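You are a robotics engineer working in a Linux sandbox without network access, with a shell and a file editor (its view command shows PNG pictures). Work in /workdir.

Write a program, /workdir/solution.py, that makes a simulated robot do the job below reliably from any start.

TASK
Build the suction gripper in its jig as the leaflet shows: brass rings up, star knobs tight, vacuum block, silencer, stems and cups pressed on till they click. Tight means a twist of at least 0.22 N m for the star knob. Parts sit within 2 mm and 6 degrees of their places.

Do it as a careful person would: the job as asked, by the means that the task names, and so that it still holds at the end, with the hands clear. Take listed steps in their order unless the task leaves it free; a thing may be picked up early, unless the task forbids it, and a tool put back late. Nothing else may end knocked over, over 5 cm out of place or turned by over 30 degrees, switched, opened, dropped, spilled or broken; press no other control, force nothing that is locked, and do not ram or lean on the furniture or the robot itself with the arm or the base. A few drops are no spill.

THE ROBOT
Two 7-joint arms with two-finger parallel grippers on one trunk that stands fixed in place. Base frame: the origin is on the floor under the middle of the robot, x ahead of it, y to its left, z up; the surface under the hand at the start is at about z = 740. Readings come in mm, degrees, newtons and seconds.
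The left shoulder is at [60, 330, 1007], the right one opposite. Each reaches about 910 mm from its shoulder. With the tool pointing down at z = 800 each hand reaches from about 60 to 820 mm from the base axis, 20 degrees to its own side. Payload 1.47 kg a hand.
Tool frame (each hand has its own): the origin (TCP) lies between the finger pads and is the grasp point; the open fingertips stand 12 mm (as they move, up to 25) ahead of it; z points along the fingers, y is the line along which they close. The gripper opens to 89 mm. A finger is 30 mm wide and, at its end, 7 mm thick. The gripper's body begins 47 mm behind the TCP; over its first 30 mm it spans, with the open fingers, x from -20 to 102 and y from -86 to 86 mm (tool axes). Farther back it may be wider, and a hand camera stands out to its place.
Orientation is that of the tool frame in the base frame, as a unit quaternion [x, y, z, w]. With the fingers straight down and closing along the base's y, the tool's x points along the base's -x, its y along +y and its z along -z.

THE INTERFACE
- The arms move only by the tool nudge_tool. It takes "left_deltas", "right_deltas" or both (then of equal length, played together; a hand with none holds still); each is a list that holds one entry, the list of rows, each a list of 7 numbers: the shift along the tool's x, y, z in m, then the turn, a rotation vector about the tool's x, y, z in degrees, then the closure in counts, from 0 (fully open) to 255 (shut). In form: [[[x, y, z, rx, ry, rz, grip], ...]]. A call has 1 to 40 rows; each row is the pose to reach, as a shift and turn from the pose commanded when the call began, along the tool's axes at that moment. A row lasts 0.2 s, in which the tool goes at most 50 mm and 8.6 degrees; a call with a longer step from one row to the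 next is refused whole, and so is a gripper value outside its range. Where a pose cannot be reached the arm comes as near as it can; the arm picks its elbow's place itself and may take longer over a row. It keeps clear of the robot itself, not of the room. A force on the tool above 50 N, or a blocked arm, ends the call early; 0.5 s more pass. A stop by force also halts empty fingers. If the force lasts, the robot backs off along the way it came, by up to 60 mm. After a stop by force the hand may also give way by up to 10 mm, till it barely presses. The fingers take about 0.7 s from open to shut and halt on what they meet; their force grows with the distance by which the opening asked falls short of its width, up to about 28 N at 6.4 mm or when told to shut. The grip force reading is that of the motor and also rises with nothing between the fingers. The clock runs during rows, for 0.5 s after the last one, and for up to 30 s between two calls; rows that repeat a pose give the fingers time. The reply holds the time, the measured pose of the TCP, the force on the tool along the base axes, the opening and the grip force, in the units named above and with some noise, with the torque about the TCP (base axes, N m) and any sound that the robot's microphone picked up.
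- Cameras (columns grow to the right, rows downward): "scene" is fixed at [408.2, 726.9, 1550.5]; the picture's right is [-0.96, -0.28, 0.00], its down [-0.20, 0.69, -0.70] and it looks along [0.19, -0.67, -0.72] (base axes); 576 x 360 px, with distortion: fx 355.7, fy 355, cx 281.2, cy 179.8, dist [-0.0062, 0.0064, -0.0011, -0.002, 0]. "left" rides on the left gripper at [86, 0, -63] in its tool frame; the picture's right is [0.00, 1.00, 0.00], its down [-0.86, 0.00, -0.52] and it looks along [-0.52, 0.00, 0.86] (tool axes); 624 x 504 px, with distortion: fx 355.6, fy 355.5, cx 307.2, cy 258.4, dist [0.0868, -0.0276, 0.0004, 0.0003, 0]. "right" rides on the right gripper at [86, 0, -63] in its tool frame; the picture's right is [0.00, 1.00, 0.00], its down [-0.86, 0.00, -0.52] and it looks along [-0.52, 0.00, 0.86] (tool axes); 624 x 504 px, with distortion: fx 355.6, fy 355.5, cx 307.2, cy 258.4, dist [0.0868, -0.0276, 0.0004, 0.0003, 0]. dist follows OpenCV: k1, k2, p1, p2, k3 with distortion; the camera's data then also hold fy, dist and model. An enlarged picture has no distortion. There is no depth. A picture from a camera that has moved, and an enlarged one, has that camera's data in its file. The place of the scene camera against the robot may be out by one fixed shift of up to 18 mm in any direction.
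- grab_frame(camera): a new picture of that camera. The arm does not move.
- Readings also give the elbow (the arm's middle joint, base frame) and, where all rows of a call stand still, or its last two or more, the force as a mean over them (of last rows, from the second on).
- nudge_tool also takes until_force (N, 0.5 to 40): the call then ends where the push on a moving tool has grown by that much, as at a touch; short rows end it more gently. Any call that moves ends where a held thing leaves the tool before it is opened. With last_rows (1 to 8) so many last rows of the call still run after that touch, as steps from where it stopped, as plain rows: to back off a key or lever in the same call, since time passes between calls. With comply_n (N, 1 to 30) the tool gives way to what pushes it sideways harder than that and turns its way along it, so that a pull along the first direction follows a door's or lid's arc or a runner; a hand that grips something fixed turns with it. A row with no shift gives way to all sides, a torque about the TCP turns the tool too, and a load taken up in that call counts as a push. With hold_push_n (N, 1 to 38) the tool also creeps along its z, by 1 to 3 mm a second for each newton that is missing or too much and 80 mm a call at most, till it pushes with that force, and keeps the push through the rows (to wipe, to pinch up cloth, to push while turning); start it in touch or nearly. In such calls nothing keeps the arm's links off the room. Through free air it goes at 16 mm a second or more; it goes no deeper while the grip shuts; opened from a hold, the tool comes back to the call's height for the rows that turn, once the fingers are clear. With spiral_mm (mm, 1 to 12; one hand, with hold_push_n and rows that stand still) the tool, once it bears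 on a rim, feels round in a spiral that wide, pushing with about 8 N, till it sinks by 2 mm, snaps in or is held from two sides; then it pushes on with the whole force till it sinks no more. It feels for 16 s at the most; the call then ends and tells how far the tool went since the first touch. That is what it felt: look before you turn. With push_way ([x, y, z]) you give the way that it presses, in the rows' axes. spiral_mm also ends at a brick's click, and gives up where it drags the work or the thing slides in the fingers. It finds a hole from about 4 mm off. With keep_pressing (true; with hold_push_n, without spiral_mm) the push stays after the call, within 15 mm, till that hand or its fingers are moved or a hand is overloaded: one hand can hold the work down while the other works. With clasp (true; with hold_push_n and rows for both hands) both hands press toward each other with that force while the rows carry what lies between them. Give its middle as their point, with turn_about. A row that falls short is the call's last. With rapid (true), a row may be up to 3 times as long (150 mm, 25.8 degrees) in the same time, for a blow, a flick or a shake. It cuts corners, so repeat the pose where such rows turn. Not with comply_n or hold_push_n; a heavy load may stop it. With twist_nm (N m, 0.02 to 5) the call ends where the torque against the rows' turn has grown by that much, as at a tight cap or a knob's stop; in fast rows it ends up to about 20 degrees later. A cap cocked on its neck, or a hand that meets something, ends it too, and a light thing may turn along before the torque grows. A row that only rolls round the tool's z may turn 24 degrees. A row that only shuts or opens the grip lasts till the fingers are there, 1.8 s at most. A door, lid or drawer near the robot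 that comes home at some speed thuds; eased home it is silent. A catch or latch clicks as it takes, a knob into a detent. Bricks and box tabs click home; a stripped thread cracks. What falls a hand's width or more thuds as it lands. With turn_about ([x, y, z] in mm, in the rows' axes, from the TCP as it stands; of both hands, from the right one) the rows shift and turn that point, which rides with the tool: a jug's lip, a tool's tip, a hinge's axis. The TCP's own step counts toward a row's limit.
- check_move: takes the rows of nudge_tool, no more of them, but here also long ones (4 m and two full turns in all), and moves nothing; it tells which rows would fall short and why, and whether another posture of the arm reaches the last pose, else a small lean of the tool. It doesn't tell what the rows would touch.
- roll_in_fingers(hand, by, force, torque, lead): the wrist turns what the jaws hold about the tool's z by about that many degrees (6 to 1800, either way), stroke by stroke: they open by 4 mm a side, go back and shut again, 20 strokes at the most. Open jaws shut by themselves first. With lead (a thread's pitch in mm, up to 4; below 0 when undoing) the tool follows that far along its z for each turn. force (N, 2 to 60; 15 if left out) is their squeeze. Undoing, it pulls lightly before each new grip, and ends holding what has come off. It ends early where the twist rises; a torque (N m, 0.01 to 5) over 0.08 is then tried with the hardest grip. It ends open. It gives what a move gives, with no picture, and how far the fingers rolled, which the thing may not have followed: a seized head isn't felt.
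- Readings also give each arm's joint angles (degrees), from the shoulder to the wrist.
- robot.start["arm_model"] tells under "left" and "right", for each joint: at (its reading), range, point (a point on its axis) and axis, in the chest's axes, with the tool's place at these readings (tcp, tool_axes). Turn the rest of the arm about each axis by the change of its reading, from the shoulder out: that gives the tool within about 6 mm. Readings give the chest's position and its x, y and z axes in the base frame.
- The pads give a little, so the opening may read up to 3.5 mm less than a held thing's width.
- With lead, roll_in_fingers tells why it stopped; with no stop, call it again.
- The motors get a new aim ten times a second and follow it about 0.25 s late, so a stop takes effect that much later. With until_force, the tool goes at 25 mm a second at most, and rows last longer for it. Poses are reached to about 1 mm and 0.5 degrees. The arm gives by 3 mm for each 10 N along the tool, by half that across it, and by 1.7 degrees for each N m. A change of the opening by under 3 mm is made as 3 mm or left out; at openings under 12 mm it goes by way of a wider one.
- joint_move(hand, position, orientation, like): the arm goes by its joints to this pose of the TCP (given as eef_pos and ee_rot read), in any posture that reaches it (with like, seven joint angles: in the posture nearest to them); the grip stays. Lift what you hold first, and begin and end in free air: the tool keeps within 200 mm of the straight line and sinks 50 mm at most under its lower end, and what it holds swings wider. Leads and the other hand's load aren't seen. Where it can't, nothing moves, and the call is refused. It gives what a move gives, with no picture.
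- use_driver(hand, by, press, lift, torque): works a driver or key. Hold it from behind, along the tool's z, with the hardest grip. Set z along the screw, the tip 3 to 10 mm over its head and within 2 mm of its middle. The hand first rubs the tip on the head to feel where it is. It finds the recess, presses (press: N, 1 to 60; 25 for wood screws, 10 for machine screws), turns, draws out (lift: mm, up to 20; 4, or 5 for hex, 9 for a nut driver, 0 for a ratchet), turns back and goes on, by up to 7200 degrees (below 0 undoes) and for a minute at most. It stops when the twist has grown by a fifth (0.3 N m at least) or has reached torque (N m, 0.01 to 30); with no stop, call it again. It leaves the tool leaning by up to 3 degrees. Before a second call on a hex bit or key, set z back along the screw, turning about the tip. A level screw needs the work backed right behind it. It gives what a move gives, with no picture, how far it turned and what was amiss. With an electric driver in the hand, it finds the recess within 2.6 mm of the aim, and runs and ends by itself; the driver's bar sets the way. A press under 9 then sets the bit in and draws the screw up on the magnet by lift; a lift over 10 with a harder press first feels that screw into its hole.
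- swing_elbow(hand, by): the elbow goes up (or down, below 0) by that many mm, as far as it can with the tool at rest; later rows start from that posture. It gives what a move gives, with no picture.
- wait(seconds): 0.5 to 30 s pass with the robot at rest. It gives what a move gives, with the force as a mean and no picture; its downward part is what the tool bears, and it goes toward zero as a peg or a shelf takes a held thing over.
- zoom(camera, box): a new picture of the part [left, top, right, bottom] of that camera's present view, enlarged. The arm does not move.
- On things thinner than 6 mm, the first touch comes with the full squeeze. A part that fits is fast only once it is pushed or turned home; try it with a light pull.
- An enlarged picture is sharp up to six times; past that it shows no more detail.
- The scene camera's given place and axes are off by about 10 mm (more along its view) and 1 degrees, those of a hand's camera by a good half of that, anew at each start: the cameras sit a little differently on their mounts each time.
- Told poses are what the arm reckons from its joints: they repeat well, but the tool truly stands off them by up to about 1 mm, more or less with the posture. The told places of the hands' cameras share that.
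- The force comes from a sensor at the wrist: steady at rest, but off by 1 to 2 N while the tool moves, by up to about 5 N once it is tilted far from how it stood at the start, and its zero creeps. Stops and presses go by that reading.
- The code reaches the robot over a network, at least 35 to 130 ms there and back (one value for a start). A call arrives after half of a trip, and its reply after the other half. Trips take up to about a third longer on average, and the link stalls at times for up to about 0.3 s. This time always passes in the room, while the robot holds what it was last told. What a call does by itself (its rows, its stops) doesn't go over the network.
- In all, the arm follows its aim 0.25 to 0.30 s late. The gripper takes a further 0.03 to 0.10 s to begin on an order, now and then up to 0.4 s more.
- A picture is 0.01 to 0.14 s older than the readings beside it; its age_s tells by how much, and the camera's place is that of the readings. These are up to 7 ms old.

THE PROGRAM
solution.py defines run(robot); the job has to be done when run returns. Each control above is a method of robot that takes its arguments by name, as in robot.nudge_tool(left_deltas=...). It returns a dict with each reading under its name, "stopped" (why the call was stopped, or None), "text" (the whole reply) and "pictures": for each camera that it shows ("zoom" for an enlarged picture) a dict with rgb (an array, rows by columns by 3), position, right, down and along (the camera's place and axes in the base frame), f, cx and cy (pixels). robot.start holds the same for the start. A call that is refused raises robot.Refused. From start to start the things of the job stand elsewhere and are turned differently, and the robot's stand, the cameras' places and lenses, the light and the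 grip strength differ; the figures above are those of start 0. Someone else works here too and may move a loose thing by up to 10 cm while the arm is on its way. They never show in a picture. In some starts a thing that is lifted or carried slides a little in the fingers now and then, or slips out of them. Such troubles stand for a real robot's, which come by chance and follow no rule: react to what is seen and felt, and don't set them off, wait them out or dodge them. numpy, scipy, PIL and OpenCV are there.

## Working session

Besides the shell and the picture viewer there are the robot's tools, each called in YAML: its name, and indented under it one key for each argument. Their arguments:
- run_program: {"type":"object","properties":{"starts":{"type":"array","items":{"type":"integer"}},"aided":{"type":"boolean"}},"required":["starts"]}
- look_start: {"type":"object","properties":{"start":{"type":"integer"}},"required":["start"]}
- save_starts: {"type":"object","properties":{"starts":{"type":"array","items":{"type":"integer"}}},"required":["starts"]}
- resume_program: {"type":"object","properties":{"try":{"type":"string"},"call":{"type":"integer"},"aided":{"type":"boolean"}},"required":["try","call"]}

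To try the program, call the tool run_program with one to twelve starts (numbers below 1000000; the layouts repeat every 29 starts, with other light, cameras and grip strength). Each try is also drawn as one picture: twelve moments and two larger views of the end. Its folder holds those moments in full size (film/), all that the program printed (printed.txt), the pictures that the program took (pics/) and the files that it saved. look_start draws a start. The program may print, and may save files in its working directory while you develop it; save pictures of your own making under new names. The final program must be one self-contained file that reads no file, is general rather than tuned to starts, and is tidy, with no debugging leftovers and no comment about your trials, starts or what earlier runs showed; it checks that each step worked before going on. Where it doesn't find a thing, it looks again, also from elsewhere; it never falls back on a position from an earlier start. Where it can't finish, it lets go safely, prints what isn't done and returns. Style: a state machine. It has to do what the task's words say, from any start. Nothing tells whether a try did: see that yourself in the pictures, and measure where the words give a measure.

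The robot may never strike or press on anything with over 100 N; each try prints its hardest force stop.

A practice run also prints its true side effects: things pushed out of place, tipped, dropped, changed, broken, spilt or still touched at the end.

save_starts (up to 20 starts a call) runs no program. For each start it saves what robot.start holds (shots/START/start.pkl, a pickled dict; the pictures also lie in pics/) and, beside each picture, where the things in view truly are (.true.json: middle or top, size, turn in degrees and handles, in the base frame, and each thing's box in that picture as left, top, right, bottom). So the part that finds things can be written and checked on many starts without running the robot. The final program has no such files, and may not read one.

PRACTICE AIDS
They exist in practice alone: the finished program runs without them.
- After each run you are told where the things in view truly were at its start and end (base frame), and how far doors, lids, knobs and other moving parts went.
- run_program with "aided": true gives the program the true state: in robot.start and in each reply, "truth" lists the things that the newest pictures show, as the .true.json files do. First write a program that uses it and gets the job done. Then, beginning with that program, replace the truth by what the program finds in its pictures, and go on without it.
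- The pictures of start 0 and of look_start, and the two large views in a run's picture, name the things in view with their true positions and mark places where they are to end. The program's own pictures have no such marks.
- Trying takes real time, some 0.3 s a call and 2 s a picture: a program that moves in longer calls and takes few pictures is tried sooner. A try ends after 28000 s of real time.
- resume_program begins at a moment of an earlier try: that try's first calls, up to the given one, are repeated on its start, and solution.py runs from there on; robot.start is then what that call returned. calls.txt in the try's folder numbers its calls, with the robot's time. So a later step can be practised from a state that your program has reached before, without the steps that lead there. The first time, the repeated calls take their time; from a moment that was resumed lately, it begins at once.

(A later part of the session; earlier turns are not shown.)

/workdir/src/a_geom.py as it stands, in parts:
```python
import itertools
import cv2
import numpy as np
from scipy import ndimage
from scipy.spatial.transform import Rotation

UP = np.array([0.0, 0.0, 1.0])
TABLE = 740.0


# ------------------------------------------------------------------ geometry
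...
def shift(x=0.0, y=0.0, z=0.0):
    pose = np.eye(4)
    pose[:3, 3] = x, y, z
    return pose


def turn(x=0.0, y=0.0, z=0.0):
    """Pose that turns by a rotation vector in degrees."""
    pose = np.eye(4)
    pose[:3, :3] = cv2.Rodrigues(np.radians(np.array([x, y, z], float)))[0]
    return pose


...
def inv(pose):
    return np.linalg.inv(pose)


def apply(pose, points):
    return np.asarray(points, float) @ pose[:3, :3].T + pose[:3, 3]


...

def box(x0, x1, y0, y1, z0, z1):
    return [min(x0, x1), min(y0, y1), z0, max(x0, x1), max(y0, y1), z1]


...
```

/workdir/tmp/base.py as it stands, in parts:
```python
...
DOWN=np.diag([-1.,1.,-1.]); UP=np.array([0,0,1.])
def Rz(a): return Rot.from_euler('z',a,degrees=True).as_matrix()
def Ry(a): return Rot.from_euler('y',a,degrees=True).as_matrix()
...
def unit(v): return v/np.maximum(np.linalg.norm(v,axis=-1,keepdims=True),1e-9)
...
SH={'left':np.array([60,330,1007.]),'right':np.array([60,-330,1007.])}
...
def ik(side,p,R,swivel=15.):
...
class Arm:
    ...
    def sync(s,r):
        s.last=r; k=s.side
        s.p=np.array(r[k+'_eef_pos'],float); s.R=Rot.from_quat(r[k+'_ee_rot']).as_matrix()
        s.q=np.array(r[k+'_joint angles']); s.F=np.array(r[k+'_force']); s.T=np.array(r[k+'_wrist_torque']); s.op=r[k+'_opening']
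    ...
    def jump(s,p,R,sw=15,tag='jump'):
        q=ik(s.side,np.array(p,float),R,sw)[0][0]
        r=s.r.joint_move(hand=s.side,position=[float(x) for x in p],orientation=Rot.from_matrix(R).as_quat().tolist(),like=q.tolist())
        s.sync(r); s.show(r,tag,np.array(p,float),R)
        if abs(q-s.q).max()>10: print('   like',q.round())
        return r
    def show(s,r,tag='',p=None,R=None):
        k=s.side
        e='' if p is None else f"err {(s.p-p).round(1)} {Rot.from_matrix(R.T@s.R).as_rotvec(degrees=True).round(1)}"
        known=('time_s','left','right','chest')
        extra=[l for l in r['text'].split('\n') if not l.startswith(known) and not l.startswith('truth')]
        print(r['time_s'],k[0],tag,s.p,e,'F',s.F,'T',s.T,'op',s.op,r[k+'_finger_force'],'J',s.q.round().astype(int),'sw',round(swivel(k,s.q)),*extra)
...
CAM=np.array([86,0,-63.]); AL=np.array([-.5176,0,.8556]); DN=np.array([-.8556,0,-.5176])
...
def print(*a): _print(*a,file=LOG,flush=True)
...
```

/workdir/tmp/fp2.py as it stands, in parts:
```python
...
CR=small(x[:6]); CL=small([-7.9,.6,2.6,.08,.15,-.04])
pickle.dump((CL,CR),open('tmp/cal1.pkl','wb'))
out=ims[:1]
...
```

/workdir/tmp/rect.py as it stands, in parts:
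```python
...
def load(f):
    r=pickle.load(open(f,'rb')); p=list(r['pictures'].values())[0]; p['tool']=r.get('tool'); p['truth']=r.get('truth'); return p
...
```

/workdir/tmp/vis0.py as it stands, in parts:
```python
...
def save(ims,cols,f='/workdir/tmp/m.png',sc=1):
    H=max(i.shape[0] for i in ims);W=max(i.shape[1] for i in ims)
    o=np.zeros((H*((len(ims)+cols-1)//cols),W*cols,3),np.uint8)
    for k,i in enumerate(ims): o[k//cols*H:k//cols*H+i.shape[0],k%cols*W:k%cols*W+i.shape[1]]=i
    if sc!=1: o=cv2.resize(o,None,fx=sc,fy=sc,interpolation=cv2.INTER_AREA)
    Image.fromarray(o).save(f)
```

```bash
cd /workdir && grep -n -B1 -A1 "passed its limit" runs/010_start1/log.txt | cut -c1-260; echo; sed -n 23,31p runs/011_start1/log.txt | sed -e 's/ F \[.*op//' | cut -c1-200; echo;  sed -n 6,22p runs/013_start1/log.txt | sed -e 's/ F \[.*op//' | grep -v truth| cut -c1-200; python3 - <<'E'
import pickle
d=pickle.load(open('/workdir/shots/1/start.pkl','rb'))
print(d.keys()); print(d['text'][:1500])
import json
t=json.load(open('/workdir/shots/1/pics/000_scene.true.json'))
for x in (t if isinstance(t,list) else t['things']):
    if any(k in x['name'] for k in ('leaflet','bin','jig','rack')): print(x)
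E
```

```text
20-   truth vacuum block [470.0, 50.0, 802.0] -90.0 0 [790.0, 814.0]
21:409.0 r jump [438.4 -24.1 830.6] err [  3.4 232.7 -38.2] [ 9.9 34.3 -1.9] F [-0.4  1.7  1.1] T [-0.14 -0.1   0.06] op 40.3 0.1 J [ 52  24 -14 108   3  63 -55] sw -6 stops so far: 1, the hardest at 50 N stopped (right hand): the force on the tool passed its 
22-   like [-27.  17.  63. 129. -51.  82. -30.]

415.2 r  [ 436.5 -275.8  826.6] err [0.  0.5 0.1] [ 0.2  0.  -0. ] 32.0 0.1 J [ 64  -5 -56 146  -7  37 -81] sw 4
417.1 r  [ 436.5 -276.1  766.7] err [0.  0.2 0.2] [ 0.2  0.  -0. ] 32.0 0.0 J [  63   13  -52  147   22   27 -102] sw -10
418.8 r grip [ 436.5 -276.2  766.6]  17.6 27.6 J [  63   13  -52  147   22   27 -102] sw -10
   truth cup stem [437.0, -277.0, 749.0] 172.0 92 [737.0, 760.0]
421.1 r  [ 436.3 -276.5  922.6] err [-0.2 -0.3 -4. ] [-0.3 -0.  -0.1]ped in row 8 (right hand): the held thing left the tool; the commanded pose is now the measured one
z [0.34 0.94 0.  ] (array([[-20.69,  30.49,  28.3 , 152.58, 114.84,  77.32, 174.21]]), array([280.1]))
424.9 r  [ 393.4 -100.6  948.1] err [-0.3  0.4  0.1] [-0.  -0.1 -0. ] 0.0 21.2 J [  86  -94 -103  171    0   -7 -104] sw 96
426.8 r  [394.1 -50.8 857.9] err [ 0.4  0.2 -0.1] [ 0.1  0.  -0. ] 0.0 21.3 J [  98 -106 -122  163   -7  -15 -118] sw 111
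428.1 r  [393.4 -51.5 833.7] err [-0.3 -0.5 -0.3] [ 0.1  0.  -0. ] 0.0 21.6 J [  96 -108 -126  160   -9  -12 -121] sw 113

393.2 r  [ 577.1 -355.6  966.5] err [0.  0.3 0. ] [ 0.2 -0.1 -0.1] 17.6 28.2 J [ 112  -64  -79  101  -62   95 -154] sw 74
398.1 r jump [ 533.4 -101.   968.3] err [-0.8 -0.   0.3] [-0.1  0.  -0. ] 17.6 28.0 J [ -64   30   71  136   97   54 -155] sw 28
400.0 r  [534.9 -50.8 857.7] err [ 0.7  0.2 -0.3] [-0.1  0.  -0. ] 17.6 27.9 J [ -44   51   55  129  100   48 -174] sw 40
401.3 r  [533.9 -50.8 833.6] err [-0.3  0.2 -0.4] [ 0.4  0.  -0. ] 17.6 28.3 J [ -39   51   49  127  100   52 -175] sw 38
405.5 r down [534.8 -50.8 816.6]  17.6 27.9 J [ -30   48   39  126  103   60 -175] sw 29
408.1 r grip [534.9 -50.8 817.6]  32.4 0.1 J [ -30   48   39  126  103   60 -175] sw 29
409.5 r  [533.8 -80.5 884.2] err [-1.1  0.3 -3.4] [-0.2 -0.4  0.3] 32.4 0.1 J [ -36   34   42  132  103   63 -166] sw 22
410.9 r  [533.8 -80.8 964. ] err [ 0.  -0.3 -0.2] [-0.1  0.   0. ] 32.4 0.0 J [ -41   18   48  136  106   66 -154] sw 13
414.1 r jump [540.7 -34.9 971.7] err [ 0.7  0.1 -0.3] [0.4 0.1 0. ] 32.4 0.0 J [  0  22  38  92 -14  71 -49] sw 15
416.5 r  [539.6 -35.2 895.4] err [-0.4 -0.2 -0.1] [-0.6 -0.2  0. ] 0.0 20.0 J [  1  25  36 101 -17  59 -47] sw 15
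417.8 r  [540.2 -34.8 870.5] err [0.2 0.2 0. ] [0. 0. 0.] 0.0 20.4 J [  2  27  35 102 -19  56 -46] sw 15
419.8 r down [541.  -34.6 863.8] ped in row 7 (right hand): the force on the tool changed by as much as was asked; the commanded pose now lies on the row's line, as far along as the tool got
dict_keys(['stopped', 'text', 'time_s', 'left_eef_pos', 'left_ee_rot', 'left_force', 'left_wrist_torque', 'left_opening', 'left_finger_force', 'left_joint angles', 'left_elbow', 'right_eef_pos', 'right_ee_rot', 'right_force', 'right_wrist_torque', 'right_opening', 'right_finger_force', 'right_joint angles', 'right_elbow', 'chest position', 'chest axes', 'pictures', 'arm_model'])
time_s: 0.0
left_eef_pos: [445.2, 125.9, 1048.7]
left_ee_rot: [0.0, 1.0, 0.0, 0.0]
left_force: [0.0, 0.0, 0.0]
left_wrist_torque: [0.0, 0.0, 0.0]
left_opening: 88.9
left_finger_force: 0.0
left_joint angles: [48.2, -8.9, -18.7, 112.6, -2.9, 75.9, -149.6]
left_elbow: [75.0, 337.9, 1304.0]
right_eef_pos: [408.2, -217.9, 1046.5]
right_ee_rot: [0.0, 1.0, 0.0, 0.0]
right_force: [0.0, 0.0, 0.0]
right_wrist_torque: [0.0, 0.0, 0.0]
right_opening: 88.9
right_finger_force: 0.1
right_joint angles: [78.4, -35.6, -46.0, 124.3, -25.0, 82.8, -138.4]
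right_elbow: [69.2, -475.0, 1266.9]
chest position: [0.1, 0.2, 1007.1]
chest axes: [[1.0, 0.0004, 0.0], [-0.0004, 1.0, 0.0], [0.0, 0.0, 1.0]]
{'name': 'gripper leaflet', 'centre': [748.0, 146.0, 873.0], 'size': [420.0, 193.0, 265.0], 'yaw': -92.0, 'tilt': 0, 'foot_top_z': [740.0, 1005.0], 'box': [89, 67, 237, 243]}
```

```bash
cd /workdir && cat > tmp/e5.py <<'E'
import cv2
def take(robot,A,name):
    r=robot.grab_frame(camera=A.side); p=r['pictures'][A.side]
    pickle.dump(dict(pictures={A.side:p},truth=r.get('truth'),tool=(A.p,A.R,A.op,A.q),side=A.side,joints={k:A.last[k+'_joint angles'] for k in ('left','right')}),open(name+'.pkl','wb'))
    return p
def blue(p):
    im=p['rgb'].astype(float); m=(im[...,2]>1.7*im[...,0]+5)&(im[...,2]>1.25*im[...,1])
    v,u=np.nonzero(m); d=np.array(p['along'])+((u-p['cx'])/p['f'])[:,None]*p['right']+((v-p['cy'])/p['f'])[:,None]*np.array(p['down'])
    X=np.array(p['position'])+d*((772-p['position'][2])/d[:,2])[:,None]
    return X[(X[:,0]>380)&(X[:,0]<730)&(abs(X[:,1])<250)]
def run(robot):
    L=Arm(robot,'left'); R=Arm(robot,'right')
    Rt=Rz(180)@Ry(31.15)@DOWN
    B=[]
    for A,pts in ((R,[(700,-20),(700,-330),(420,-330)]),(L,[(420,20),(700,330),(420,330)])):
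        if A is R:
            L.jump(np.array([420,330,1150.])-Rt@CAM,Rt)
        for i,c in enumerate(pts):
            A.jump(np.array([*c,1150.])-Rt@CAM,Rt)
            p=take(robot,A,f'survey_{A.side}{i}'); B.append(blue(p))
        if A is R: R.jump(np.array([330,-430,1150.])-Rt@CAM,Rt)
    B=np.vstack(B); J=np.array([np.median(B[:,0]),np.median(B[:,1]),0])
    for _ in range(5):
        k=(abs(B[:,0]-J[0])<65)&(abs(B[:,1]-J[1])<130); J[:2]=(np.percentile(B[k,:2],3,axis=0)+np.percentile(B[k,:2],97,axis=0))/2
    print('jig',J)
    for A,yaws in ((L,(200,290,110,20)),(R,(-200,-290,-110,-20))):
        for y in yaws:
            T=Rz(y)@DOWN
            try: A.jump(J+T[:,0]*50+[0,0,960],T); take(robot,A,f'calib_{A.side}{abs(y)}')
            except robot.Refused as e: print('refused',y,e)
        if A is L: L.jump(np.array([330,430,1150.])-Rt@CAM,Rt)
E
python3 - <<'E'
import sys; sys.path.insert(0,'/workdir/tmp')
from base import *
Rt=Rz(180)@Ry(31.15)@DOWN
print(Rt@AL,Rt)
for s,pts in (('right',[(700,-20),(700,-330),(420,-330),(330,-430)]),('left',[(420,20),(700,330),(420,330),(330,430)])):
    for c in pts: print(s,c,ik(s,np.array([*c,1150.])-Rt@CAM,Rt)[:2])
for J in ([470,-110,0],[650,-110,0],[470,100,0],[650,100,0]):
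  for y in (200,290,110,20):
    T=Rz(y)@DOWN; print(J,y,ik('left',J+T[:,0]*50+[0,0,960],T)[:2])
E
cat tmp/base.py tmp/e5.py > solution.py
```

```text
[-0.  0. -1.] [[ 0.86 -0.    0.52]
 [-0.   -1.   -0.  ]
 [ 0.52  0.   -0.86]]
right (700, -20) (array([[  2.23,  23.19,  36.58,  87.3 , -39.23,  52.27,  52.13]]), array([549.8]))
right (700, -330) (array([[-78.12,  13.32,  82.62, 112.07, -23.14,  36.42,  15.69]]), array([463.65]))
right (420, -330) (array([[ 11.16, -59.67,  -8.77, 158.1 , -12.9 ,  50.56,  10.08]]), array([252.18]))
right (330, -430) (array([[-32.  , -74.08,  -4.79, 161.24,  13.46,  67.1 , -36.8 ]]), array([236.13]))
left (420, 20) (array([[ 89.4 , -24.03, -29.12, 130.3 , -44.54,  61.96,  79.55]]), array([386.55]))
left (700, 330) (array([[-78.12,  13.32,  82.62, 112.07, -23.14,  36.42,  15.69]]), array([463.65]))
left (420, 330) (array([[ 11.16, -59.67,  -8.77, 158.1 , -12.9 ,  50.56,  10.08]]), array([252.18]))
left (330, 430) (array([[-32.  , -74.08,  -4.79, 161.24,  13.46,  67.1 , -36.8 ]]), array([236.13]))
[470, -110, 0] 200 (array([[ 24.61,  33.45,  26.18,  75.24, -14.61,  74.59,  70.87]]), array([582.82]))
[470, -110, 0] 290 (array([[ 10.06,  21.26,  41.24,  96.39, -14.94,  67.99, 165.01]]), array([520.9]))
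[470, -110, 0] 110 (array([[ 35.03,  39.45,  22.62,  64.79, -14.45,  78.35, -14.17]]), array([606.27]))
[470, -110, 0] 20 (array([[ 24.92,  25.84,  33.56,  88.33, -14.83,  70.31, -99.15]]), array([546.68]))
[650, -110, 0] 200 (array([[ 30.23,  63.7 ,  16.1 ,  23.5 , -14.42,  93.61,  56.59]]), array([717.1]))
[650, -110, 0] 290 (array([[ 31.02,  61.99,  16.2 ,  23.55, -14.32,  95.27, 147.45]]), array([650.32]))
[650, -110, 0] 110 (array([[ 35.4 ,  64.  ,  16.08,  23.49, -14.44,  93.31, -28.25]]), array([730.26]))
[650, -110, 0] 20 (array([[  36.68,   62.39,   16.18,   23.53,  -14.34,   94.89, -116.91]]), array([664.65]))
[470, 100, 0] 200 (array([[-34.79,  15.  ,  65.05, 109.42, -15.02,  64.9 ,  55.98]]), array([473.96]))
[470, 100, 0] 290 (array([[ 92.15, -14.71, -63.01, 124.74, -14.73,  62.84, 146.76]]), array([411.18]))
[470, 100, 0] 110 (array([[-23.74,  15.44,  62.07, 108.26, -15.02,  65.14, -26.11]]), array([478.39]))
[470, 100, 0] 20 (array([[ 105.36,  -14.29,  -66.88,  123.59,  -14.77,   62.92, -114.01]]), array([416.15]))
[650, 100, 0] 200 (array([[  8.88,  46.84,  19.66,  51.66, -14.3 ,  83.43,  44.28]]), array([628.66]))
[650, 100, 0] 290 (array([[ -4.73,  29.1 ,  29.84,  82.71, -14.73,  72.08, 136.51]]), array([563.08]))
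[650, 100, 0] 110 (array([[ 14.15,  45.3 ,  20.18,  54.43, -14.33,  82.33, -39.4 ]]), array([624.6]))
[650, 100, 0] 20 (array([[   0.94,   28.18,   30.78,   84.29,  -14.76,   71.57, -126.59]]), array([558.6]))
```

```bash
cd /workdir && python3 - <<'E'
s=open('tmp/e5.py').read()
s=s[:s.index("    for A,yaws in")]+'''    for A in (L,R):
        out=unit((J-SH[A.side])*[1,1,0]); z=out*np.sin(np.radians(15))-UP*np.cos(np.radians(15)); x=unit(out-z*(out@z))
        T0=np.array([x,np.cross(z,x),z]).T; p=J+[0,0,740]-z*210
        A.jump(p,T0@Rz(-135))
        for i in range(4):
            if i:
                A.sync(robot.nudge_tool(**{A.side+'_deltas':[[[0,0,0,0,0,22.5*k,0] for k in (1,2,3,4,4)]]})); A.show(A.last,'roll')
            take(robot,A,f'calib_{A.side}{i}')
        if A is L: L.jump(np.array([330,430,1150.])-Rt@CAM,Rt)
'''
open('tmp/e5.py','w').write(s)
E
cat tmp/base.py tmp/e5.py > solution.py
```

```text
(no output)
```

run_program:
  starts: [0,1,2]
  aided: true

```text
start 0: the program ran to its end; ended at 45 s after 31 calls; force stops 0; side effects: none; picture: runs/014_start0/film.png
truly, at the start (base frame, mm): main beam middle [543.0, 333.0, 769.0], turned 84.0 degrees; cross arm middle [714.0, 187.0, 746.0], turned -131.0 degrees; cross arm middle [847.0, 394.0, 746.0], turned 155.0 degrees; cup stem middle [740.0, -317.0, 749.0], turned -76.0 degrees; suction cup middle [783.0, -76.0, 751.0], turned -116.0 degrees; cup stem middle [473.0, -315.0, 749.0], turned 98.0 degrees; suction cup middle [727.0, -400.0, 751.0], turned -54.0 degrees; star knob middle [460.0, 64.0, 751.0], turned -134.0 degrees; cup stem middle [770.0, -160.0, 749.0], turned -64.0 degrees; suction cup middle [529.0, -65.0, 751.0], turned -42.0 degrees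; cup stem middle [449.0, -69.0, 749.0], turned 150.0 degrees; suction cup middle [478.0, -179.0, 751.0], turned 17.0 degrees; star knob middle [708.0, -40.0, 751.0], turned -77.0 degrees; vacuum block middle [631.0, -492.0, 752.0], turned 147.0 degrees; silencer middle [832.0, -247.0, 748.0], turned -33.0 degrees
truly, at the end (base frame, mm): main beam middle [543.0, 333.0, 769.0], turned 84.0 degrees; cross arm middle [714.0, 187.0, 746.0], turned -131.0 degrees; cross arm middle [847.0, 394.0, 746.0], turned 155.0 degrees; cup stem middle [740.0, -317.0, 749.0], turned -76.0 degrees; suction cup middle [783.0, -76.0, 751.0], turned -116.0 degrees; cup stem middle [473.0, -315.0, 749.0], turned 98.0 degrees; star knob middle [460.0, 64.0, 751.0], turned -134.0 degrees; cup stem middle [770.0, -160.0, 749.0], turned -64.0 degrees; suction cup middle [529.0, -65.0, 751.0], turned -42.0 degrees; cup stem middle [449.0, -69.0, 749.0], turned 150.0 degrees; suction cup middle [478.0, -179.0, 751.0], turned 17.0 degrees; star knob middle [708.0, -40.0, 751.0], turned -77.0 degrees; silencer middle [832.0, -247.0, 748.0], turned -33.0 degrees; gripper leaflet middle [936.0, 23.0, 873.0], turned -93.0 degrees

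start 1: the program ran to its end; ended at 48 s after 31 calls; force stops 0; side effects: none; picture: runs/014_start1/film.png
truly, at the start (base frame, mm): main beam middle [360.0, 133.0, 769.0], turned -140.0 degrees; cross arm middle [453.0, 296.0, 746.0], turned -94.0 degrees; cross arm middle [578.0, 354.0, 746.0], turned 8.0 degrees; cup stem middle [579.0, -356.0, 749.0], turned -91.0 degrees; suction cup middle [551.0, 118.0, 751.0], turned 114.0 degrees; cup stem middle [278.0, 2.0, 749.0], turned -171.0 degrees; suction cup middle [600.0, -113.0, 751.0], turned 63.0 degrees; star knob middle [537.0, 489.0, 751.0], turned 61.0 degrees; cup stem middle [660.0, -146.0, 749.0], turned -177.0 degrees; suction cup middle [421.0, -183.0, 751.0], turned 35.0 degrees; cup stem middle [437.0, -277.0, 749.0], turned 173.0 degrees; suction cup middle [285.0, -223.0, 751.0], turned 90.0 degrees; star knob middle [315.0, 274.0, 751.0], turned 104.0 degrees; vacuum block middle [360.0, -155.0, 752.0], turned -85.0 degrees; silencer middle [584.0, -12.0, 748.0], turned -139.0 degrees; gripper leaflet middle [748.0, 146.0, 873.0], turned -92.0 degrees
truly, at the end (base frame, mm): main beam middle [360.0, 133.0, 769.0], turned -140.0 degrees; cross arm middle [453.0, 296.0, 746.0], turned -94.0 degrees; cross arm middle [578.0, 354.0, 746.0], turned 8.0 degrees; suction cup middle [551.0, 118.0, 751.0], turned 114.0 degrees; cup stem middle [278.0, 2.0, 749.0], turned -171.0 degrees; suction cup middle [600.0, -113.0, 751.0], turned 63.0 degrees; star knob middle [537.0, 489.0, 751.0], turned 61.0 degrees; cup stem middle [660.0, -146.0, 749.0], turned -177.0 degrees; suction cup middle [421.0, -183.0, 751.0], turned 35.0 degrees; star knob middle [315.0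, 274.0, 751.0], turned 104.0 degrees; vacuum block middle [360.0, -155.0, 752.0], turned -85.0 degrees; silencer middle [584.0, -12.0, 748.0], turned -139.0 degrees; gripper leaflet middle [748.0, 146.0, 873.0], turned -92.0 degrees

start 2: the program ran to its end; ended at 46 s after 31 calls; force stops 0; side effects: none; picture: runs/014_start2/film.png
truly, at the start (base frame, mm): main beam middle [287.0, 124.0, 769.0], turned -102.0 degrees; cross arm middle [583.0, 82.0, 746.0], turned 175.0 degrees; cross arm middle [441.0, 339.0, 746.0], turned 5.0 degrees; cup stem middle [420.0, -364.0, 749.0], turned -159.0 degrees; suction cup middle [597.0, -176.0, 751.0], turned -100.0 degrees; cup stem middle [352.0, -256.0, 749.0], turned 147.0 degrees; suction cup middle [345.0, -348.0, 751.0], turned -62.0 degrees; star knob middle [577.0, 435.0, 751.0], turned 1.0 degrees; cup stem middle [273.0, -248.0, 749.0], turned -117.0 degrees; suction cup middle [593.0, -364.0, 751.0], turned 151.0 degrees; cup stem middle [493.0, -201.0, 749.0], turned 143.0 degrees; suction cup middle [307.0, -141.0, 751.0], turned 146.0 degrees; star knob middle [372.0, 361.0, 751.0], turned -175.0 degrees; vacuum block middle [325.0, -66.0, 752.0], turned 20.0 degrees; silencer middle [414.0, -430.0, 748.0], turned -117.0 degrees
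truly, at the end (base frame, mm): main beam middle [287.0, 124.0, 769.0], turned -102.0 degrees; cross arm middle [583.0, 82.0, 746.0], turned 175.0 degrees; cross arm middle [441.0, 339.0, 746.0], turned 5.0 degrees; suction cup middle [597.0, -176.0, 751.0], turned -100.0 degrees; cup stem middle [352.0, -256.0, 749.0], turned 147.0 degrees; star knob middle [577.0, 435.0, 751.0], turned 1.0 degrees; cup stem middle [273.0, -248.0, 749.0], turned -117.0 degrees; suction cup middle [593.0, -364.0, 751.0], turned 151.0 degrees; cup stem middle [493.0, -201.0, 749.0], turned 143.0 degrees; suction cup middle [307.0, -141.0, 751.0], turned 146.0 degrees; star knob middle [372.0, 361.0, 751.0], turned -175.0 degrees; vacuum block middle [325.0, -66.0, 752.0], turned 20.0 degrees; gripper leaflet middle [781.0, -148.0, 873.0], turned -82.0 degrees
```

```bash
cd /workdir; ls runs; cat runs/$(ls runs|tail -1)/log.txt | sed -e 's/ F \[.*op//' | cut -c1-200
```

```text
003_start3
004_start1
005_start1
006_start1
007_start1
008_start1
009_start1
010_start1
011_start1
012_start1
013_start1
014_start0
014_start1
014_start2
3.8 l jump [ 379.1  330.5 1051.6] err [0.1 0.5 0. ] [ 0.   0.3 -0. ] 88.8 0.1 J [ 10 -60  -8 158 -12  50  10] sw 14
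8.3 r jump [ 659.2  -20.  1051.4] err [ 0.2 -0.  -0.2] [-0.3 -0.   0. ] 88.8 0.0 J [  4  23  34  87 -38  52  52] sw 14
10.8 r jump [ 658.7 -330.  1051.4] err [-0.3  0.  -0.2] [ 0.2  0.1 -0.2] 88.8 0.0 J [-78  12  81 112 -20  36  14] sw 13
13.5 r jump [ 379.2 -329.9 1051.4] err [ 0.2  0.1 -0.2] [-0.1 -0.  -0. ] 88.8 0.2 J [ 10 -60  -8 158 -12  50  10] sw 14
15.4 r jump [ 288.7 -429.9 1051.3] err [-0.3  0.1 -0.3] [0.  0.2 0.3] 88.8 0.1 J [-33 -74  -4 161  14  67 -37] sw 14
17.8 l jump [ 378.8   19.4 1051.6] err [-0.2 -0.6  0. ] [ 0.2 -0.   0.1] 88.8 0.0 J [ 85 -23 -25 130 -42  61  78] sw 12
21.9 l jump [ 659.1  330.3 1051.5] err [ 0.1  0.3 -0.1] [-0.1 -0.  -0.1] 88.8 0.1 J [-78  15  83 112 -25  37  17] sw 16
24.7 l jump [ 378.7  330.5 1051.1] err [-0.3  0.5 -0.5] [-0.2 -0.2  0.2] 88.8 0.1 J [ 10 -60  -8 158 -12  51   9] sw 14
jig [472.73 -53.04   0.  ]
28.4 l jump [432.9 -16.4 943.8] err [ 0.  -0.3  1. ] [-0.   0.1  0. ] 88.8 0.0 J [-48  12  94 126 -19  41 149] sw 13
30.1 l roll [433.2 -15.8 943. ]  88.8 0.1 J [-44  33  95 124 -45  51  76] sw 35
31.8 l roll [433.2 -16.1 942.5]  88.8 0.0 J [-40  50  99 122 -61  64  -4] sw 54
33.6 l roll [432.9 -16.  942.6]  88.8 0.0 J [-37  61 102 121 -70  74 -91] sw 68
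37.3 l jump [ 288.5  429.4 1051.9] err [-0.5 -0.6  0.3] [-0.1 -0.  -0. ] 88.8 0.1 J [-33 -74  -4 161  14  67 -37] sw 14
40.4 r jump [427.7 -83.2 943.5] err [0.1 0.1 0.7] [-0.1 -0.1 -0.4] 88.8 0.1 J [  79  -18  -44  139  -20   40 -120] sw 14
42.1 r roll [427.5 -83.5 943.3]  88.8 0.0 J [ 62 -15 -27 140 -11  39 -37] sw 8
43.8 r roll [427.5 -83.5 943. ]  88.8 0.1 J [ 49 -14 -15 140  -6  38  50] sw 4
45.5 r roll [427.4 -83.3 942.8]  88.8 0.0 J [ 38 -13  -4 140  -2  38 136] sw 1
```

```bash
cd /workdir && cat > tmp/pm.py <<'E'
import sys,pickle,cv2,numpy as np
from PIL import Image
out,cols,sc=sys.argv[1],int(sys.argv[2]),float(sys.argv[3])
ims=[list(pickle.load(open(f,'rb'))['pictures'].values())[0]['rgb'] for f in sys.argv[4:]]
H=max(i.shape[0] for i in ims);W=max(i.shape[1] for i in ims)
o=np.zeros((H*((len(ims)+cols-1)//cols),W*cols,3),np.uint8)
for k,i in enumerate(ims): o[k//cols*H:k//cols*H+i.shape[0],k%cols*W:k%cols*W+i.shape[1]]=i
if sc!=1: o=cv2.resize(o,None,fx=sc,fy=sc,interpolation=cv2.INTER_AREA)
Image.fromarray(o).save(out)
E
D=runs/014_start0; python3 tmp/pm.py tmp/m.png 3 0.85 $D/survey_left1.pkl $D/survey_right0.pkl $D/survey_right1.pkl $D/survey_left2.pkl $D/survey_left0.pkl $D/survey_right2.pkl $D/calib_left0.pkl $D/calib_left1.pkl $D/calib_right2.pkl
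```

```text
(no output)
```

View /workdir/tmp/m.png

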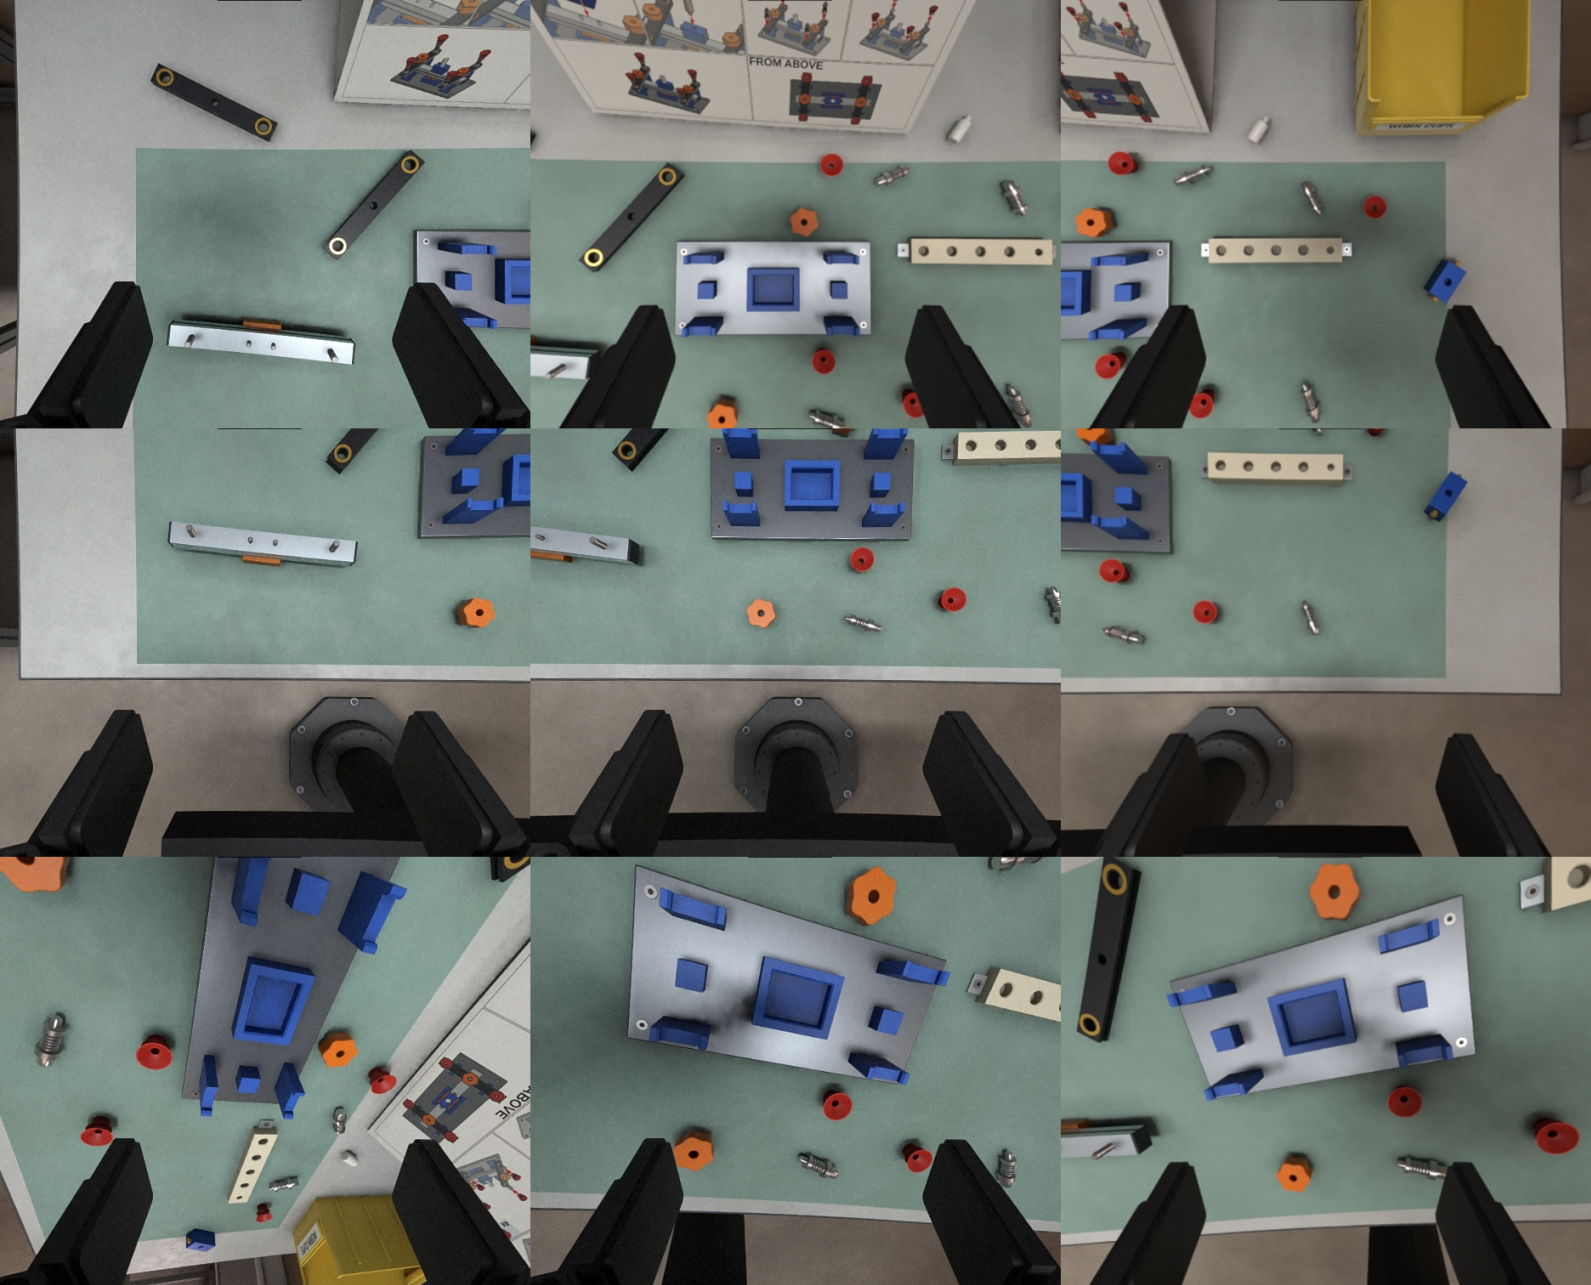

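```bash
cd /workdir && cat tmp/truth.py; cat > tmp/col.py <<'E'
import pickle,json,numpy as np,cv2
np.set_printoptions(suppress=True,precision=2,linewidth=200)
from collections import defaultdict
S=defaultdict(list); M=[]
for s in range(29):
    d=pickle.load(open(f'shots/{s}/start.pkl','rb'))
    for cam in ('left','right'):
        p=d['pictures'][cam]; im=cv2.GaussianBlur(p['rgb'].astype(np.float32),(0,0),1)+4
        L=np.log(im); ch=np.stack([L[...,0]-L[...,1],L[...,2]-L[...,1]],-1)
        g=(ch[...,0]<-.1)&(ch[...,0]+ch[...,1]<-.2)&(ch[...,1]<.1)&(im[...,1]>50)&(ch[...,0]>-.6)
        m=np.median(L[g],0); M.append([*np.exp(m),m[0]-m[1],m[2]-m[1],g.mean()])
        N=L-m
        t=json.load(open(f'shots/{s}/pics/000_{cam}.true.json')); t=t if isinstance(t,list) else t['things']
        for x in t:
            l,tp,r,b=x['box']
            if l<3 or tp<3 or r>620 or b>325: continue
            if 'leaflet' in x['name']: continue
            cx,cy=(l+r)//2,(tp+b)//2
            for dx,dy in ((-4,-3),(4,-3),(0,3),(0,-5)):
                v=N[cy+dy,cx+dx]; S[x['name']].append([v[0]-v[1],v[2]-v[1],v.max()])
M=np.array(M); print(np.percentile(M,[0,10,50,90,100],axis=0))
for k,v in S.items(): print(k,len(v)); print(np.percentile(v,[3,20,50,80,97],axis=0).T)
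E
python3 tmp/col.py; python3 - <<'E'
import json,glob
seen={}
for s in range(29):
    for f in glob.glob(f'/workdir/shots/{s}/pics/*.true.json'):
        t=json.load(open(f)); t=t if isinstance(t,list) else t['things']
        for x in t:
            if any(k in x['name'] for k in ('leaflet','bin','jig','rack')): seen[(x['name'],s)]=(x['centre'],x['size'],x['yaw'])
for k in sorted(seen):
    if k[1]<12 or 'bin' in k[0]: print(k,*seen[k])
E
```

```text
import json,pickle,numpy as np
def truth(s):
    T={}
    for c in ('scene','left','right'):
        for t in json.load(open(f'/workdir/shots/{s}/pics/000_{c}.true.json'))['things']:
            T[(t['name'],tuple(t['centre']))]=t
    return list(T.values())
('gripper leaflet', 1) [748.0, 146.0, 873.0] [420.0, 193.0, 265.0] -92.0
('gripper leaflet', 6) [816.0, -137.0, 873.0] [420.0, 193.0, 265.0] -90.0
('gripper leaflet', 11) [808.0, 19.0, 873.0] [420.0, 193.0, 265.0] -84.0Traceback (most recent call last):
  File "/workdir/tmp/col.py", line 15, in <module>
    l,tp,r,b=x['box']
             ~^^^^^^^
KeyError: 'box'
```

```bash
cd /workdir && sed -i "s/l,tp,r,b=x\['box'\]/l,tp,r,b=x.get('box',[0,0,0,0])/" tmp/col.py && python3 tmp/col.py
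```

```text
[[ 95.48 109.83 100.12  -0.27  -0.16   0.04]
 [ 99.7  117.9  108.49  -0.2   -0.11   0.31]
 [114.65 134.42 123.    -0.17  -0.09   0.45]
 [133.56 156.07 143.92  -0.12  -0.04   0.52]
 [152.73 175.74 160.04  -0.11  -0.01   0.55]]
main beam 56
[[0.11 0.12 0.12 0.14 0.23]
 [0.05 0.09 0.1  0.1  0.11]
 [0.01 0.2  0.35 0.76 0.86]]
star knob 160
[[ 0.7   0.79  0.81  0.99  1.22]
 [-1.68 -1.13 -0.92 -0.77 -0.39]
 [-0.81 -0.3   0.49  0.58  0.65]]
suction cup 404
[[ 0.82  1.09  1.35  1.51  1.78]
 [-0.17 -0.12 -0.07 -0.    0.04]
 [-0.59 -0.24  0.04  0.23  0.38]]
cup stem 384
[[ 0.03  0.09  0.17  0.2   0.23]
 [-0.02  0.01  0.03  0.06  0.09]
 [-0.72 -0.53 -0.3  -0.05  0.25]]
cross arm 120
[[ 0.03  0.13  0.15  0.17  0.19]
 [ 0.05  0.1   0.11  0.14  0.15]
 [-2.04 -1.22 -1.09 -0.83 -0.58]]
silencer 72
[[ 0.12  0.16  0.17  0.18  0.2 ]
 [ 0.01  0.03  0.04  0.05  0.05]
 [-0.21  0.23  0.42  0.56  0.67]]
vacuum block 96
[[-0.48 -0.39 -0.34 -0.25 -0.09]
 [ 0.54  0.7   0.74  0.76  0.82]
 [-0.4  -0.12  0.2   0.37  0.6 ]]
```

```bash
cd /workdir && python3 - <<'E'
s=open('src/a_geom.py').read()
s=s[:s.index('def box(x0')]
s=s.replace("import itertools\nimport cv2","import itertools\nfrom dataclasses import dataclass, field\nfrom functools import lru_cache\n\nimport cv2")
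s=s.replace("TABLE = 740.0\n","TABLE = 740.0\nMAT, GREY, RED, ORANGE, YELLOW, BLUE, CREAM, DARK = (1 << i for i in range(8))\n")
s+='''def spaced(a, b, step):
    """Evenly spread points between a and b, without the ends."""
    a, b = np.asarray(a, float), np.asarray(b, float)
    n = max(1, round(np.linalg.norm(b - a) / step))
    return a + np.multiply.outer((np.arange(n) + 0.5) / n, b - a)


def circle(x, y, z, r, step):
    t = np.linspace(0, 2 * np.pi, max(8, round(2 * np.pi * r / step)), endpoint=False)
    return np.c_[x + r * np.cos(t), y + r * np.sin(t), z + 0 * t], np.c_[-np.sin(t), np.cos(t), 0 * t]


def loop(corners):
    return [(corners[i - 1], corners[i]) for i in range(len(corners))]


def rectangle(x0, x1, y0, y1, z):
    return loop([(x0, y0, z), (x1, y0, z), (x1, y1, z), (x0, y1, z)])


def uprights(x0, x1, y0, y1, z0, z1):
    return [((x, y, z0), (x, y, z1)) for x in (x0, x1) for y in (y0, y1)]


def wireframe(x0, x1, y0, y1, z0, z1):
    return rectangle(x0, x1, y0, y1, z0) + rectangle(x0, x1, y0, y1, z1) + uprights(x0, x1, y0, y1, z0, z1)


class Shape:
    """A rigid form: its solids, their coloured skin, and the edges that a camera can see on it.

    boxes are (x0, x1, y0, y1, z0, z1, colour); cones and cores are (x, y, z0, r0, z1, r1, colour)
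    about z, and cones also show an outline; lines are (from, to); rings are (x, y, z, r) about z.
    """

    def __init__(self, boxes=(), cones=(), cores=(), lines=(), rings=(), step=2.0, grain=4.0):
        boxes = np.array(boxes, float).reshape(-1, 7)
        self.low = np.minimum(boxes[:, 0:6:2], boxes[:, 1:6:2])
        self.high = np.maximum(boxes[:, 0:6:2], boxes[:, 1:6:2])
        self.cones = np.array(cones, float).reshape(-1, 7)
        self.rounds = np.array([*cones, *cores], float).reshape(-1, 7)
        self.step = step
        strokes = [(np.zeros((0, 3)), np.zeros((0, 3)))] + [circle(*ring, step) for ring in rings]
        strokes += [self.stroke(a, b) for a, b in lines]
        self.points, self.tangents = (np.vstack(part) for part in zip(*strokes))
        patches = []
        for low, high, colour in zip(self.low, self.high, boxes[:, 6]):
            ticks = [np.r_[a, spaced(a, b, grain), b] for a, b in zip(low, high)]
            grid = np.stack(np.meshgrid(*ticks), -1).reshape(-1, 3)
            faces = ((grid == low) | (grid == high)).sum(1)
            patches += [(grid[faces == 1], colour), (grid[faces > 1], 0)]
        for x, y, z0, r0, z1, r1, colour in self.rounds:
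            patches += [(circle(x, y, z, r, grain)[0], colour) for z, r in spaced((z0, r0), (z1, r1), grain)]
            for z, rim in ((z0, r0), (z1, r1)):
                patches += [(circle(x, y, z, r, grain)[0], colour) for r in spaced(0, rim, grain)]
                patches.append((circle(x, y, z, rim, grain)[0], 0))
        skin = np.vstack([points for points, _ in patches])
        colours = np.concatenate([np.full(len(points), int(colour)) for points, colour in patches])
        outside = self.distance(skin) > -0.3
        self.skin, self.colours = skin[outside], colours[outside]
        self.centre = (self.skin.min(0) + self.skin.max(0)) / 2
        self.radius = np.linalg.norm(self.skin - self.centre, axis=1).max()

    def stroke(self, a, b):
        points = spaced(a, b, self.step)
        return points, np.tile(unit(np.subtract(b, a)), (len(points), 1))

    def edges(self, eye):
        """The edge points that can be seen from the eye, and their directions."""
        strokes = [(self.points, self.tangents)]
        for x, y, z0, r0, z1, r1, _ in self.cones:
            rel = eye - [x, y, z0]
            c = (r0 + (r1 - r0) / (z1 - z0) * rel[2]) / max(np.hypot(rel[0], rel[1]), 1e-6)
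            if abs(c) < 1:
                for t in np.arctan2(rel[1], rel[0]) + np.array([-1, 1]) * np.arccos(c):
                    strokes.append(self.stroke((x + r0 * np.cos(t), y + r0 * np.sin(t), z0),
                                               (x + r1 * np.cos(t), y + r1 * np.sin(t), z1)))
        points, tangents = (np.vstack(part) for part in zip(*strokes))
        seen = ~self.hides(points, eye)
        return points[seen], tangents[seen]

    def hides(self, points, eye, grow=-0.2):
        """Which of the points this shape hides from the eye."""
        points = points[:, None]
        ray = eye - points
        ray = np.where(np.abs(ray) < 1e-6, 1e-6, ray)
        t0, t1 = (self.low - grow - points) / ray, (self.high + grow - points) / ray
        hidden = (np.maximum(np.minimum(t0, t1).max(2), 0) < np.minimum(np.maximum(t0, t1).min(2), 1)).any(1)
        x, y, z0, r0, z1, r1, _ = self.rounds.T
        (px, py, pz), (dx, dy, dz) = np.moveaxis(points, 2, 0), np.moveaxis(ray, 2, 0)
        t0, t1 = (z0 - grow - pz) / dz, (z1 + grow - pz) / dz
        low, high = np.maximum(np.minimum(t0, t1), 0), np.minimum(np.maximum(t0, t1), 1)
        nearest = np.clip(((x - px) * dx + (y - py) * dy) / (dx * dx + dy * dy), low, high)
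        for t in (low, nearest, high):
            radius = r0 + (r1 - r0) * (pz + t * dz - z0) / (z1 - z0) + grow
            hidden |= ((low < high) & (np.hypot(px + t * dx - x, py + t * dy - y) < radius)).any(1)
        return hidden

    def distance(self, points):
        """How far each point is from the shape; below zero inside it."""
        best = np.full(len(points), 1e4)
        for low, high in zip(self.low, self.high):
            best = np.minimum(best, beyond(*(np.abs(points - (low + high) / 2) - (high - low) / 2).T))
        for x, y, z0, r0, z1, r1, _ in self.rounds:
            radial = np.hypot(points[:, 0] - x, points[:, 1] - y) - np.interp(points[:, 2], (z0, z1), (r0, r1))
            best = np.minimum(best, beyond(radial, np.abs(points[:, 2] - (z0 + z1) / 2) - (z1 - z0) / 2))
        return best


def beyond(*gaps):
    """Signed distance from the gaps along perpendicular axes."""
    return np.sqrt(sum(np.maximum(gap, 0) ** 2 for gap in gaps)) + np.minimum(np.maximum.reduce(gaps), 0)
'''
open('src/a_geom.py','w').write(s)
E
mkdir -p old && cp tmp/vis0.py tmp/fitjig.py tmp/fitparts.py old/
cat > tmp/ov.py <<'E'
# rectified crops with a grid
import sys,pickle,cv2,numpy as np
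from PIL import Image
def proj(p,X):
    d=X-np.array(p['position']); z=d@np.array(p['along']); x=d@np.array(p['right'])/z; y=d@np.array(p['down'])/z
    if 'dist' in p:
        k1,k2,p1,p2,k3=p['dist']; r2=x*x+y*y; k=1+k1*r2+k2*r2*r2; x,y=x*k,y*k
    return p['cx']+p['f']*x,p['cy']+p['f']*y
E
python3 - <<'E'
import pickle,cv2,numpy as np
from PIL import Image
ims=[]
for s,c in ((1,'left'),(1,'right'),(2,'right'),(0,'right')):
    ims.append(pickle.load(open(f'/workdir/shots/{s}/start.pkl','rb'))['pictures'][c]['rgb'])
for f in ('014_start1/survey_right1','014_start2/survey_right0'):
    ims.append(list(pickle.load(open(f'/workdir/runs/{f}.pkl','rb'))['pictures'].values())[0]['rgb'])
o=np.vstack([np.hstack(ims[:3]),np.hstack(ims[3:])])
Image.fromarray(cv2.resize(o,None,fx=.85,fy=.85,interpolation=cv2.INTER_AREA)).save('/workdir/tmp/m.png')
E
```

```text
(no output)
```

View /workdir/tmp/m.png

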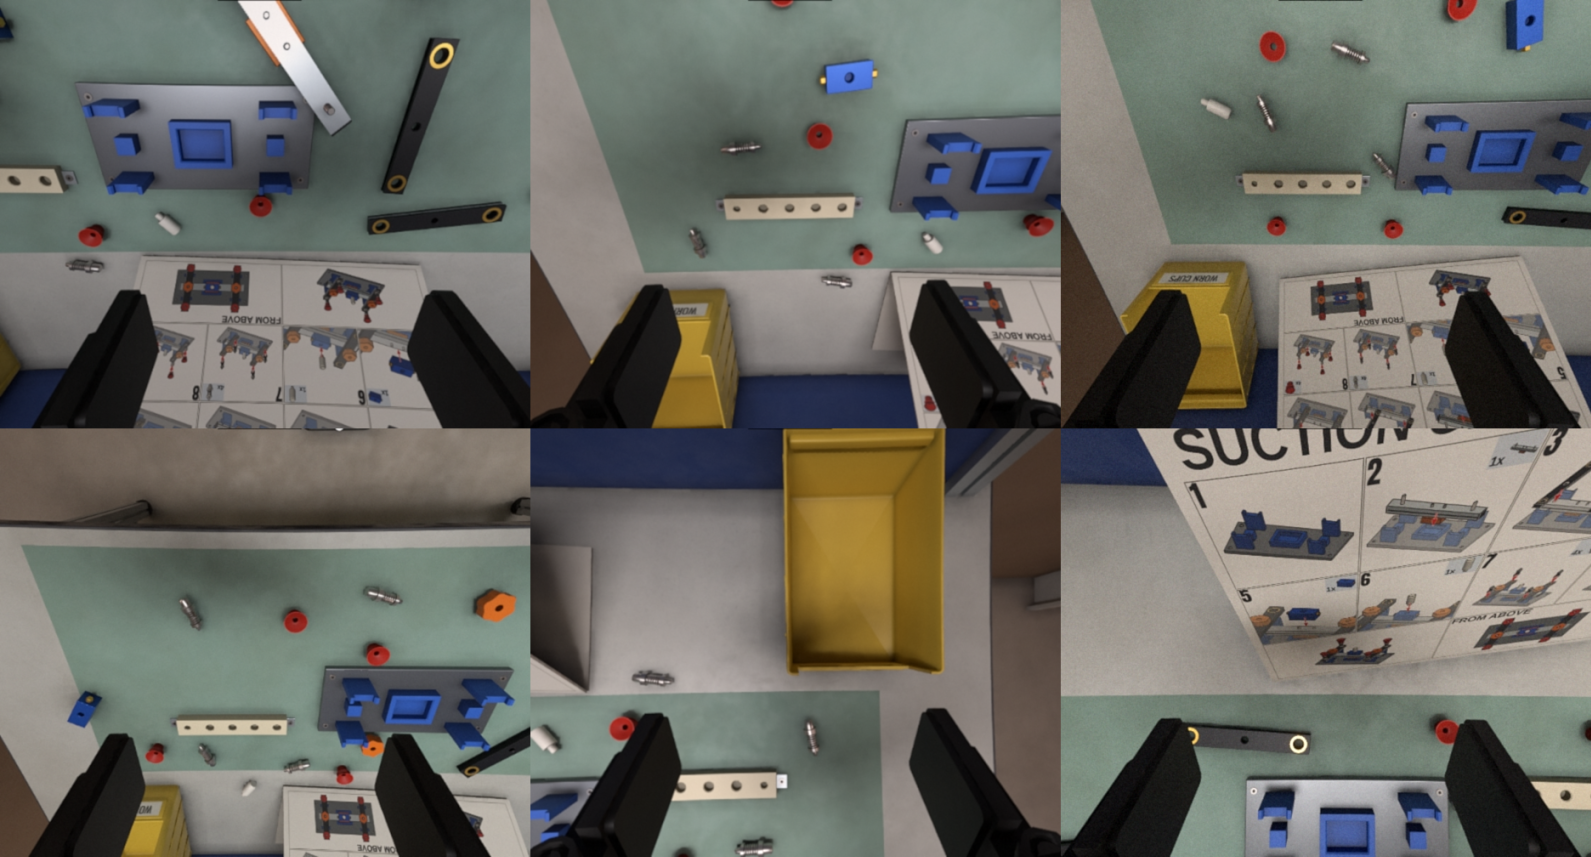

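```bash
cd /workdir && cat > tmp/leaf.py <<'E'
import sys; sys.path.insert(0,'tmp'); sys.path.insert(0,'src')
from a_geom import *
import pickle
from PIL import Image
CL,CR=pickle.load(open('tmp/cal1.pkl','rb'))
def load(n):
    r=pickle.load(open(f'runs/014_start1/{n}.pkl','rb')); p=list(r['pictures'].values())[0]
    T=np.eye(4); T[:3,:3]=np.array([p['right'],p['down'],p['along']]).T; T[:3,3]=p['position']
    return p,T@(CL if 'left' in n else CR)
def rect(n,P,x0,x1,y0,y1,s,grid=20):
    p,T=load(n); X,Y=np.meshgrid(np.arange(x0,x1,1/s),np.arange(y1,y0,-1/s))
    C=apply(inv(T)@P,np.stack([X,Y,0*X],-1)); x,y=C[...,0]/C[...,2],C[...,1]/C[...,2]; r2=x*x+y*y; k=1+p['dist'][0]*r2+p['dist'][1]*r2*r2
    k[(r2>1.6)|(C[...,2]<0)]=99
    im=cv2.remap(p['rgb'],(p['cx']+p['f']*x*k).astype('f'),(p['cy']+p['f']*y*k).astype('f'),1)
    for g in range(-1000,1000,grid):
        if x0<g<x1: im[::4,int((g-x0)*s)]=(0,255,255); cv2.putText(im,str(g),(int((g-x0)*s)-8,9),0,.3,(255,255,0)) if g%(2*grid)==0 else 0
        if y0<g<y1: im[int((y1-g)*s),::4]=(0,255,255); cv2.putText(im,str(g),(0,int((y1-g)*s)),0,.3,(255,255,0)) if g%(2*grid)==0 else 0
    return im
F=shift(748,146,740)@turn(z=-92)
P=F@shift(0,-96.5,0)@turn(x=62)
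a=[rect(n,P,-230,230,-20,320,1.15) for n in ('survey_right0','survey_left1','calib_right0')]
B=shift(790,-400,740)@turn(z=-90)
b=[rect('survey_right1',B@shift(z=z),-115,115,-170,170,1.15) for z in (0,124)]
R=shift(520,-220,740)@turn(z=-90)
c=[np.vstack([rect(n,R@shift(z=z),-115,115,-28,28.6,2.3,10) for n in ('survey_right1','survey_right2','survey_left0')]) for z in (12,24)]
H=391
row=lambda l:np.hstack([np.pad(i[:H],((0,max(0,H-i.shape[0])),(0,0),(0,0))) for i in l])
r1,r2=row(a),row(b+c); W=max(r1.shape[1],r2.shape[1])
Image.fromarray(np.vstack([np.pad(r,((0,0),(0,W-r.shape[1]),(0,0))) for r in (r1,r2)])).save('tmp/m.png')
E
python3 tmp/leaf.py
```

```text
(no output)
```

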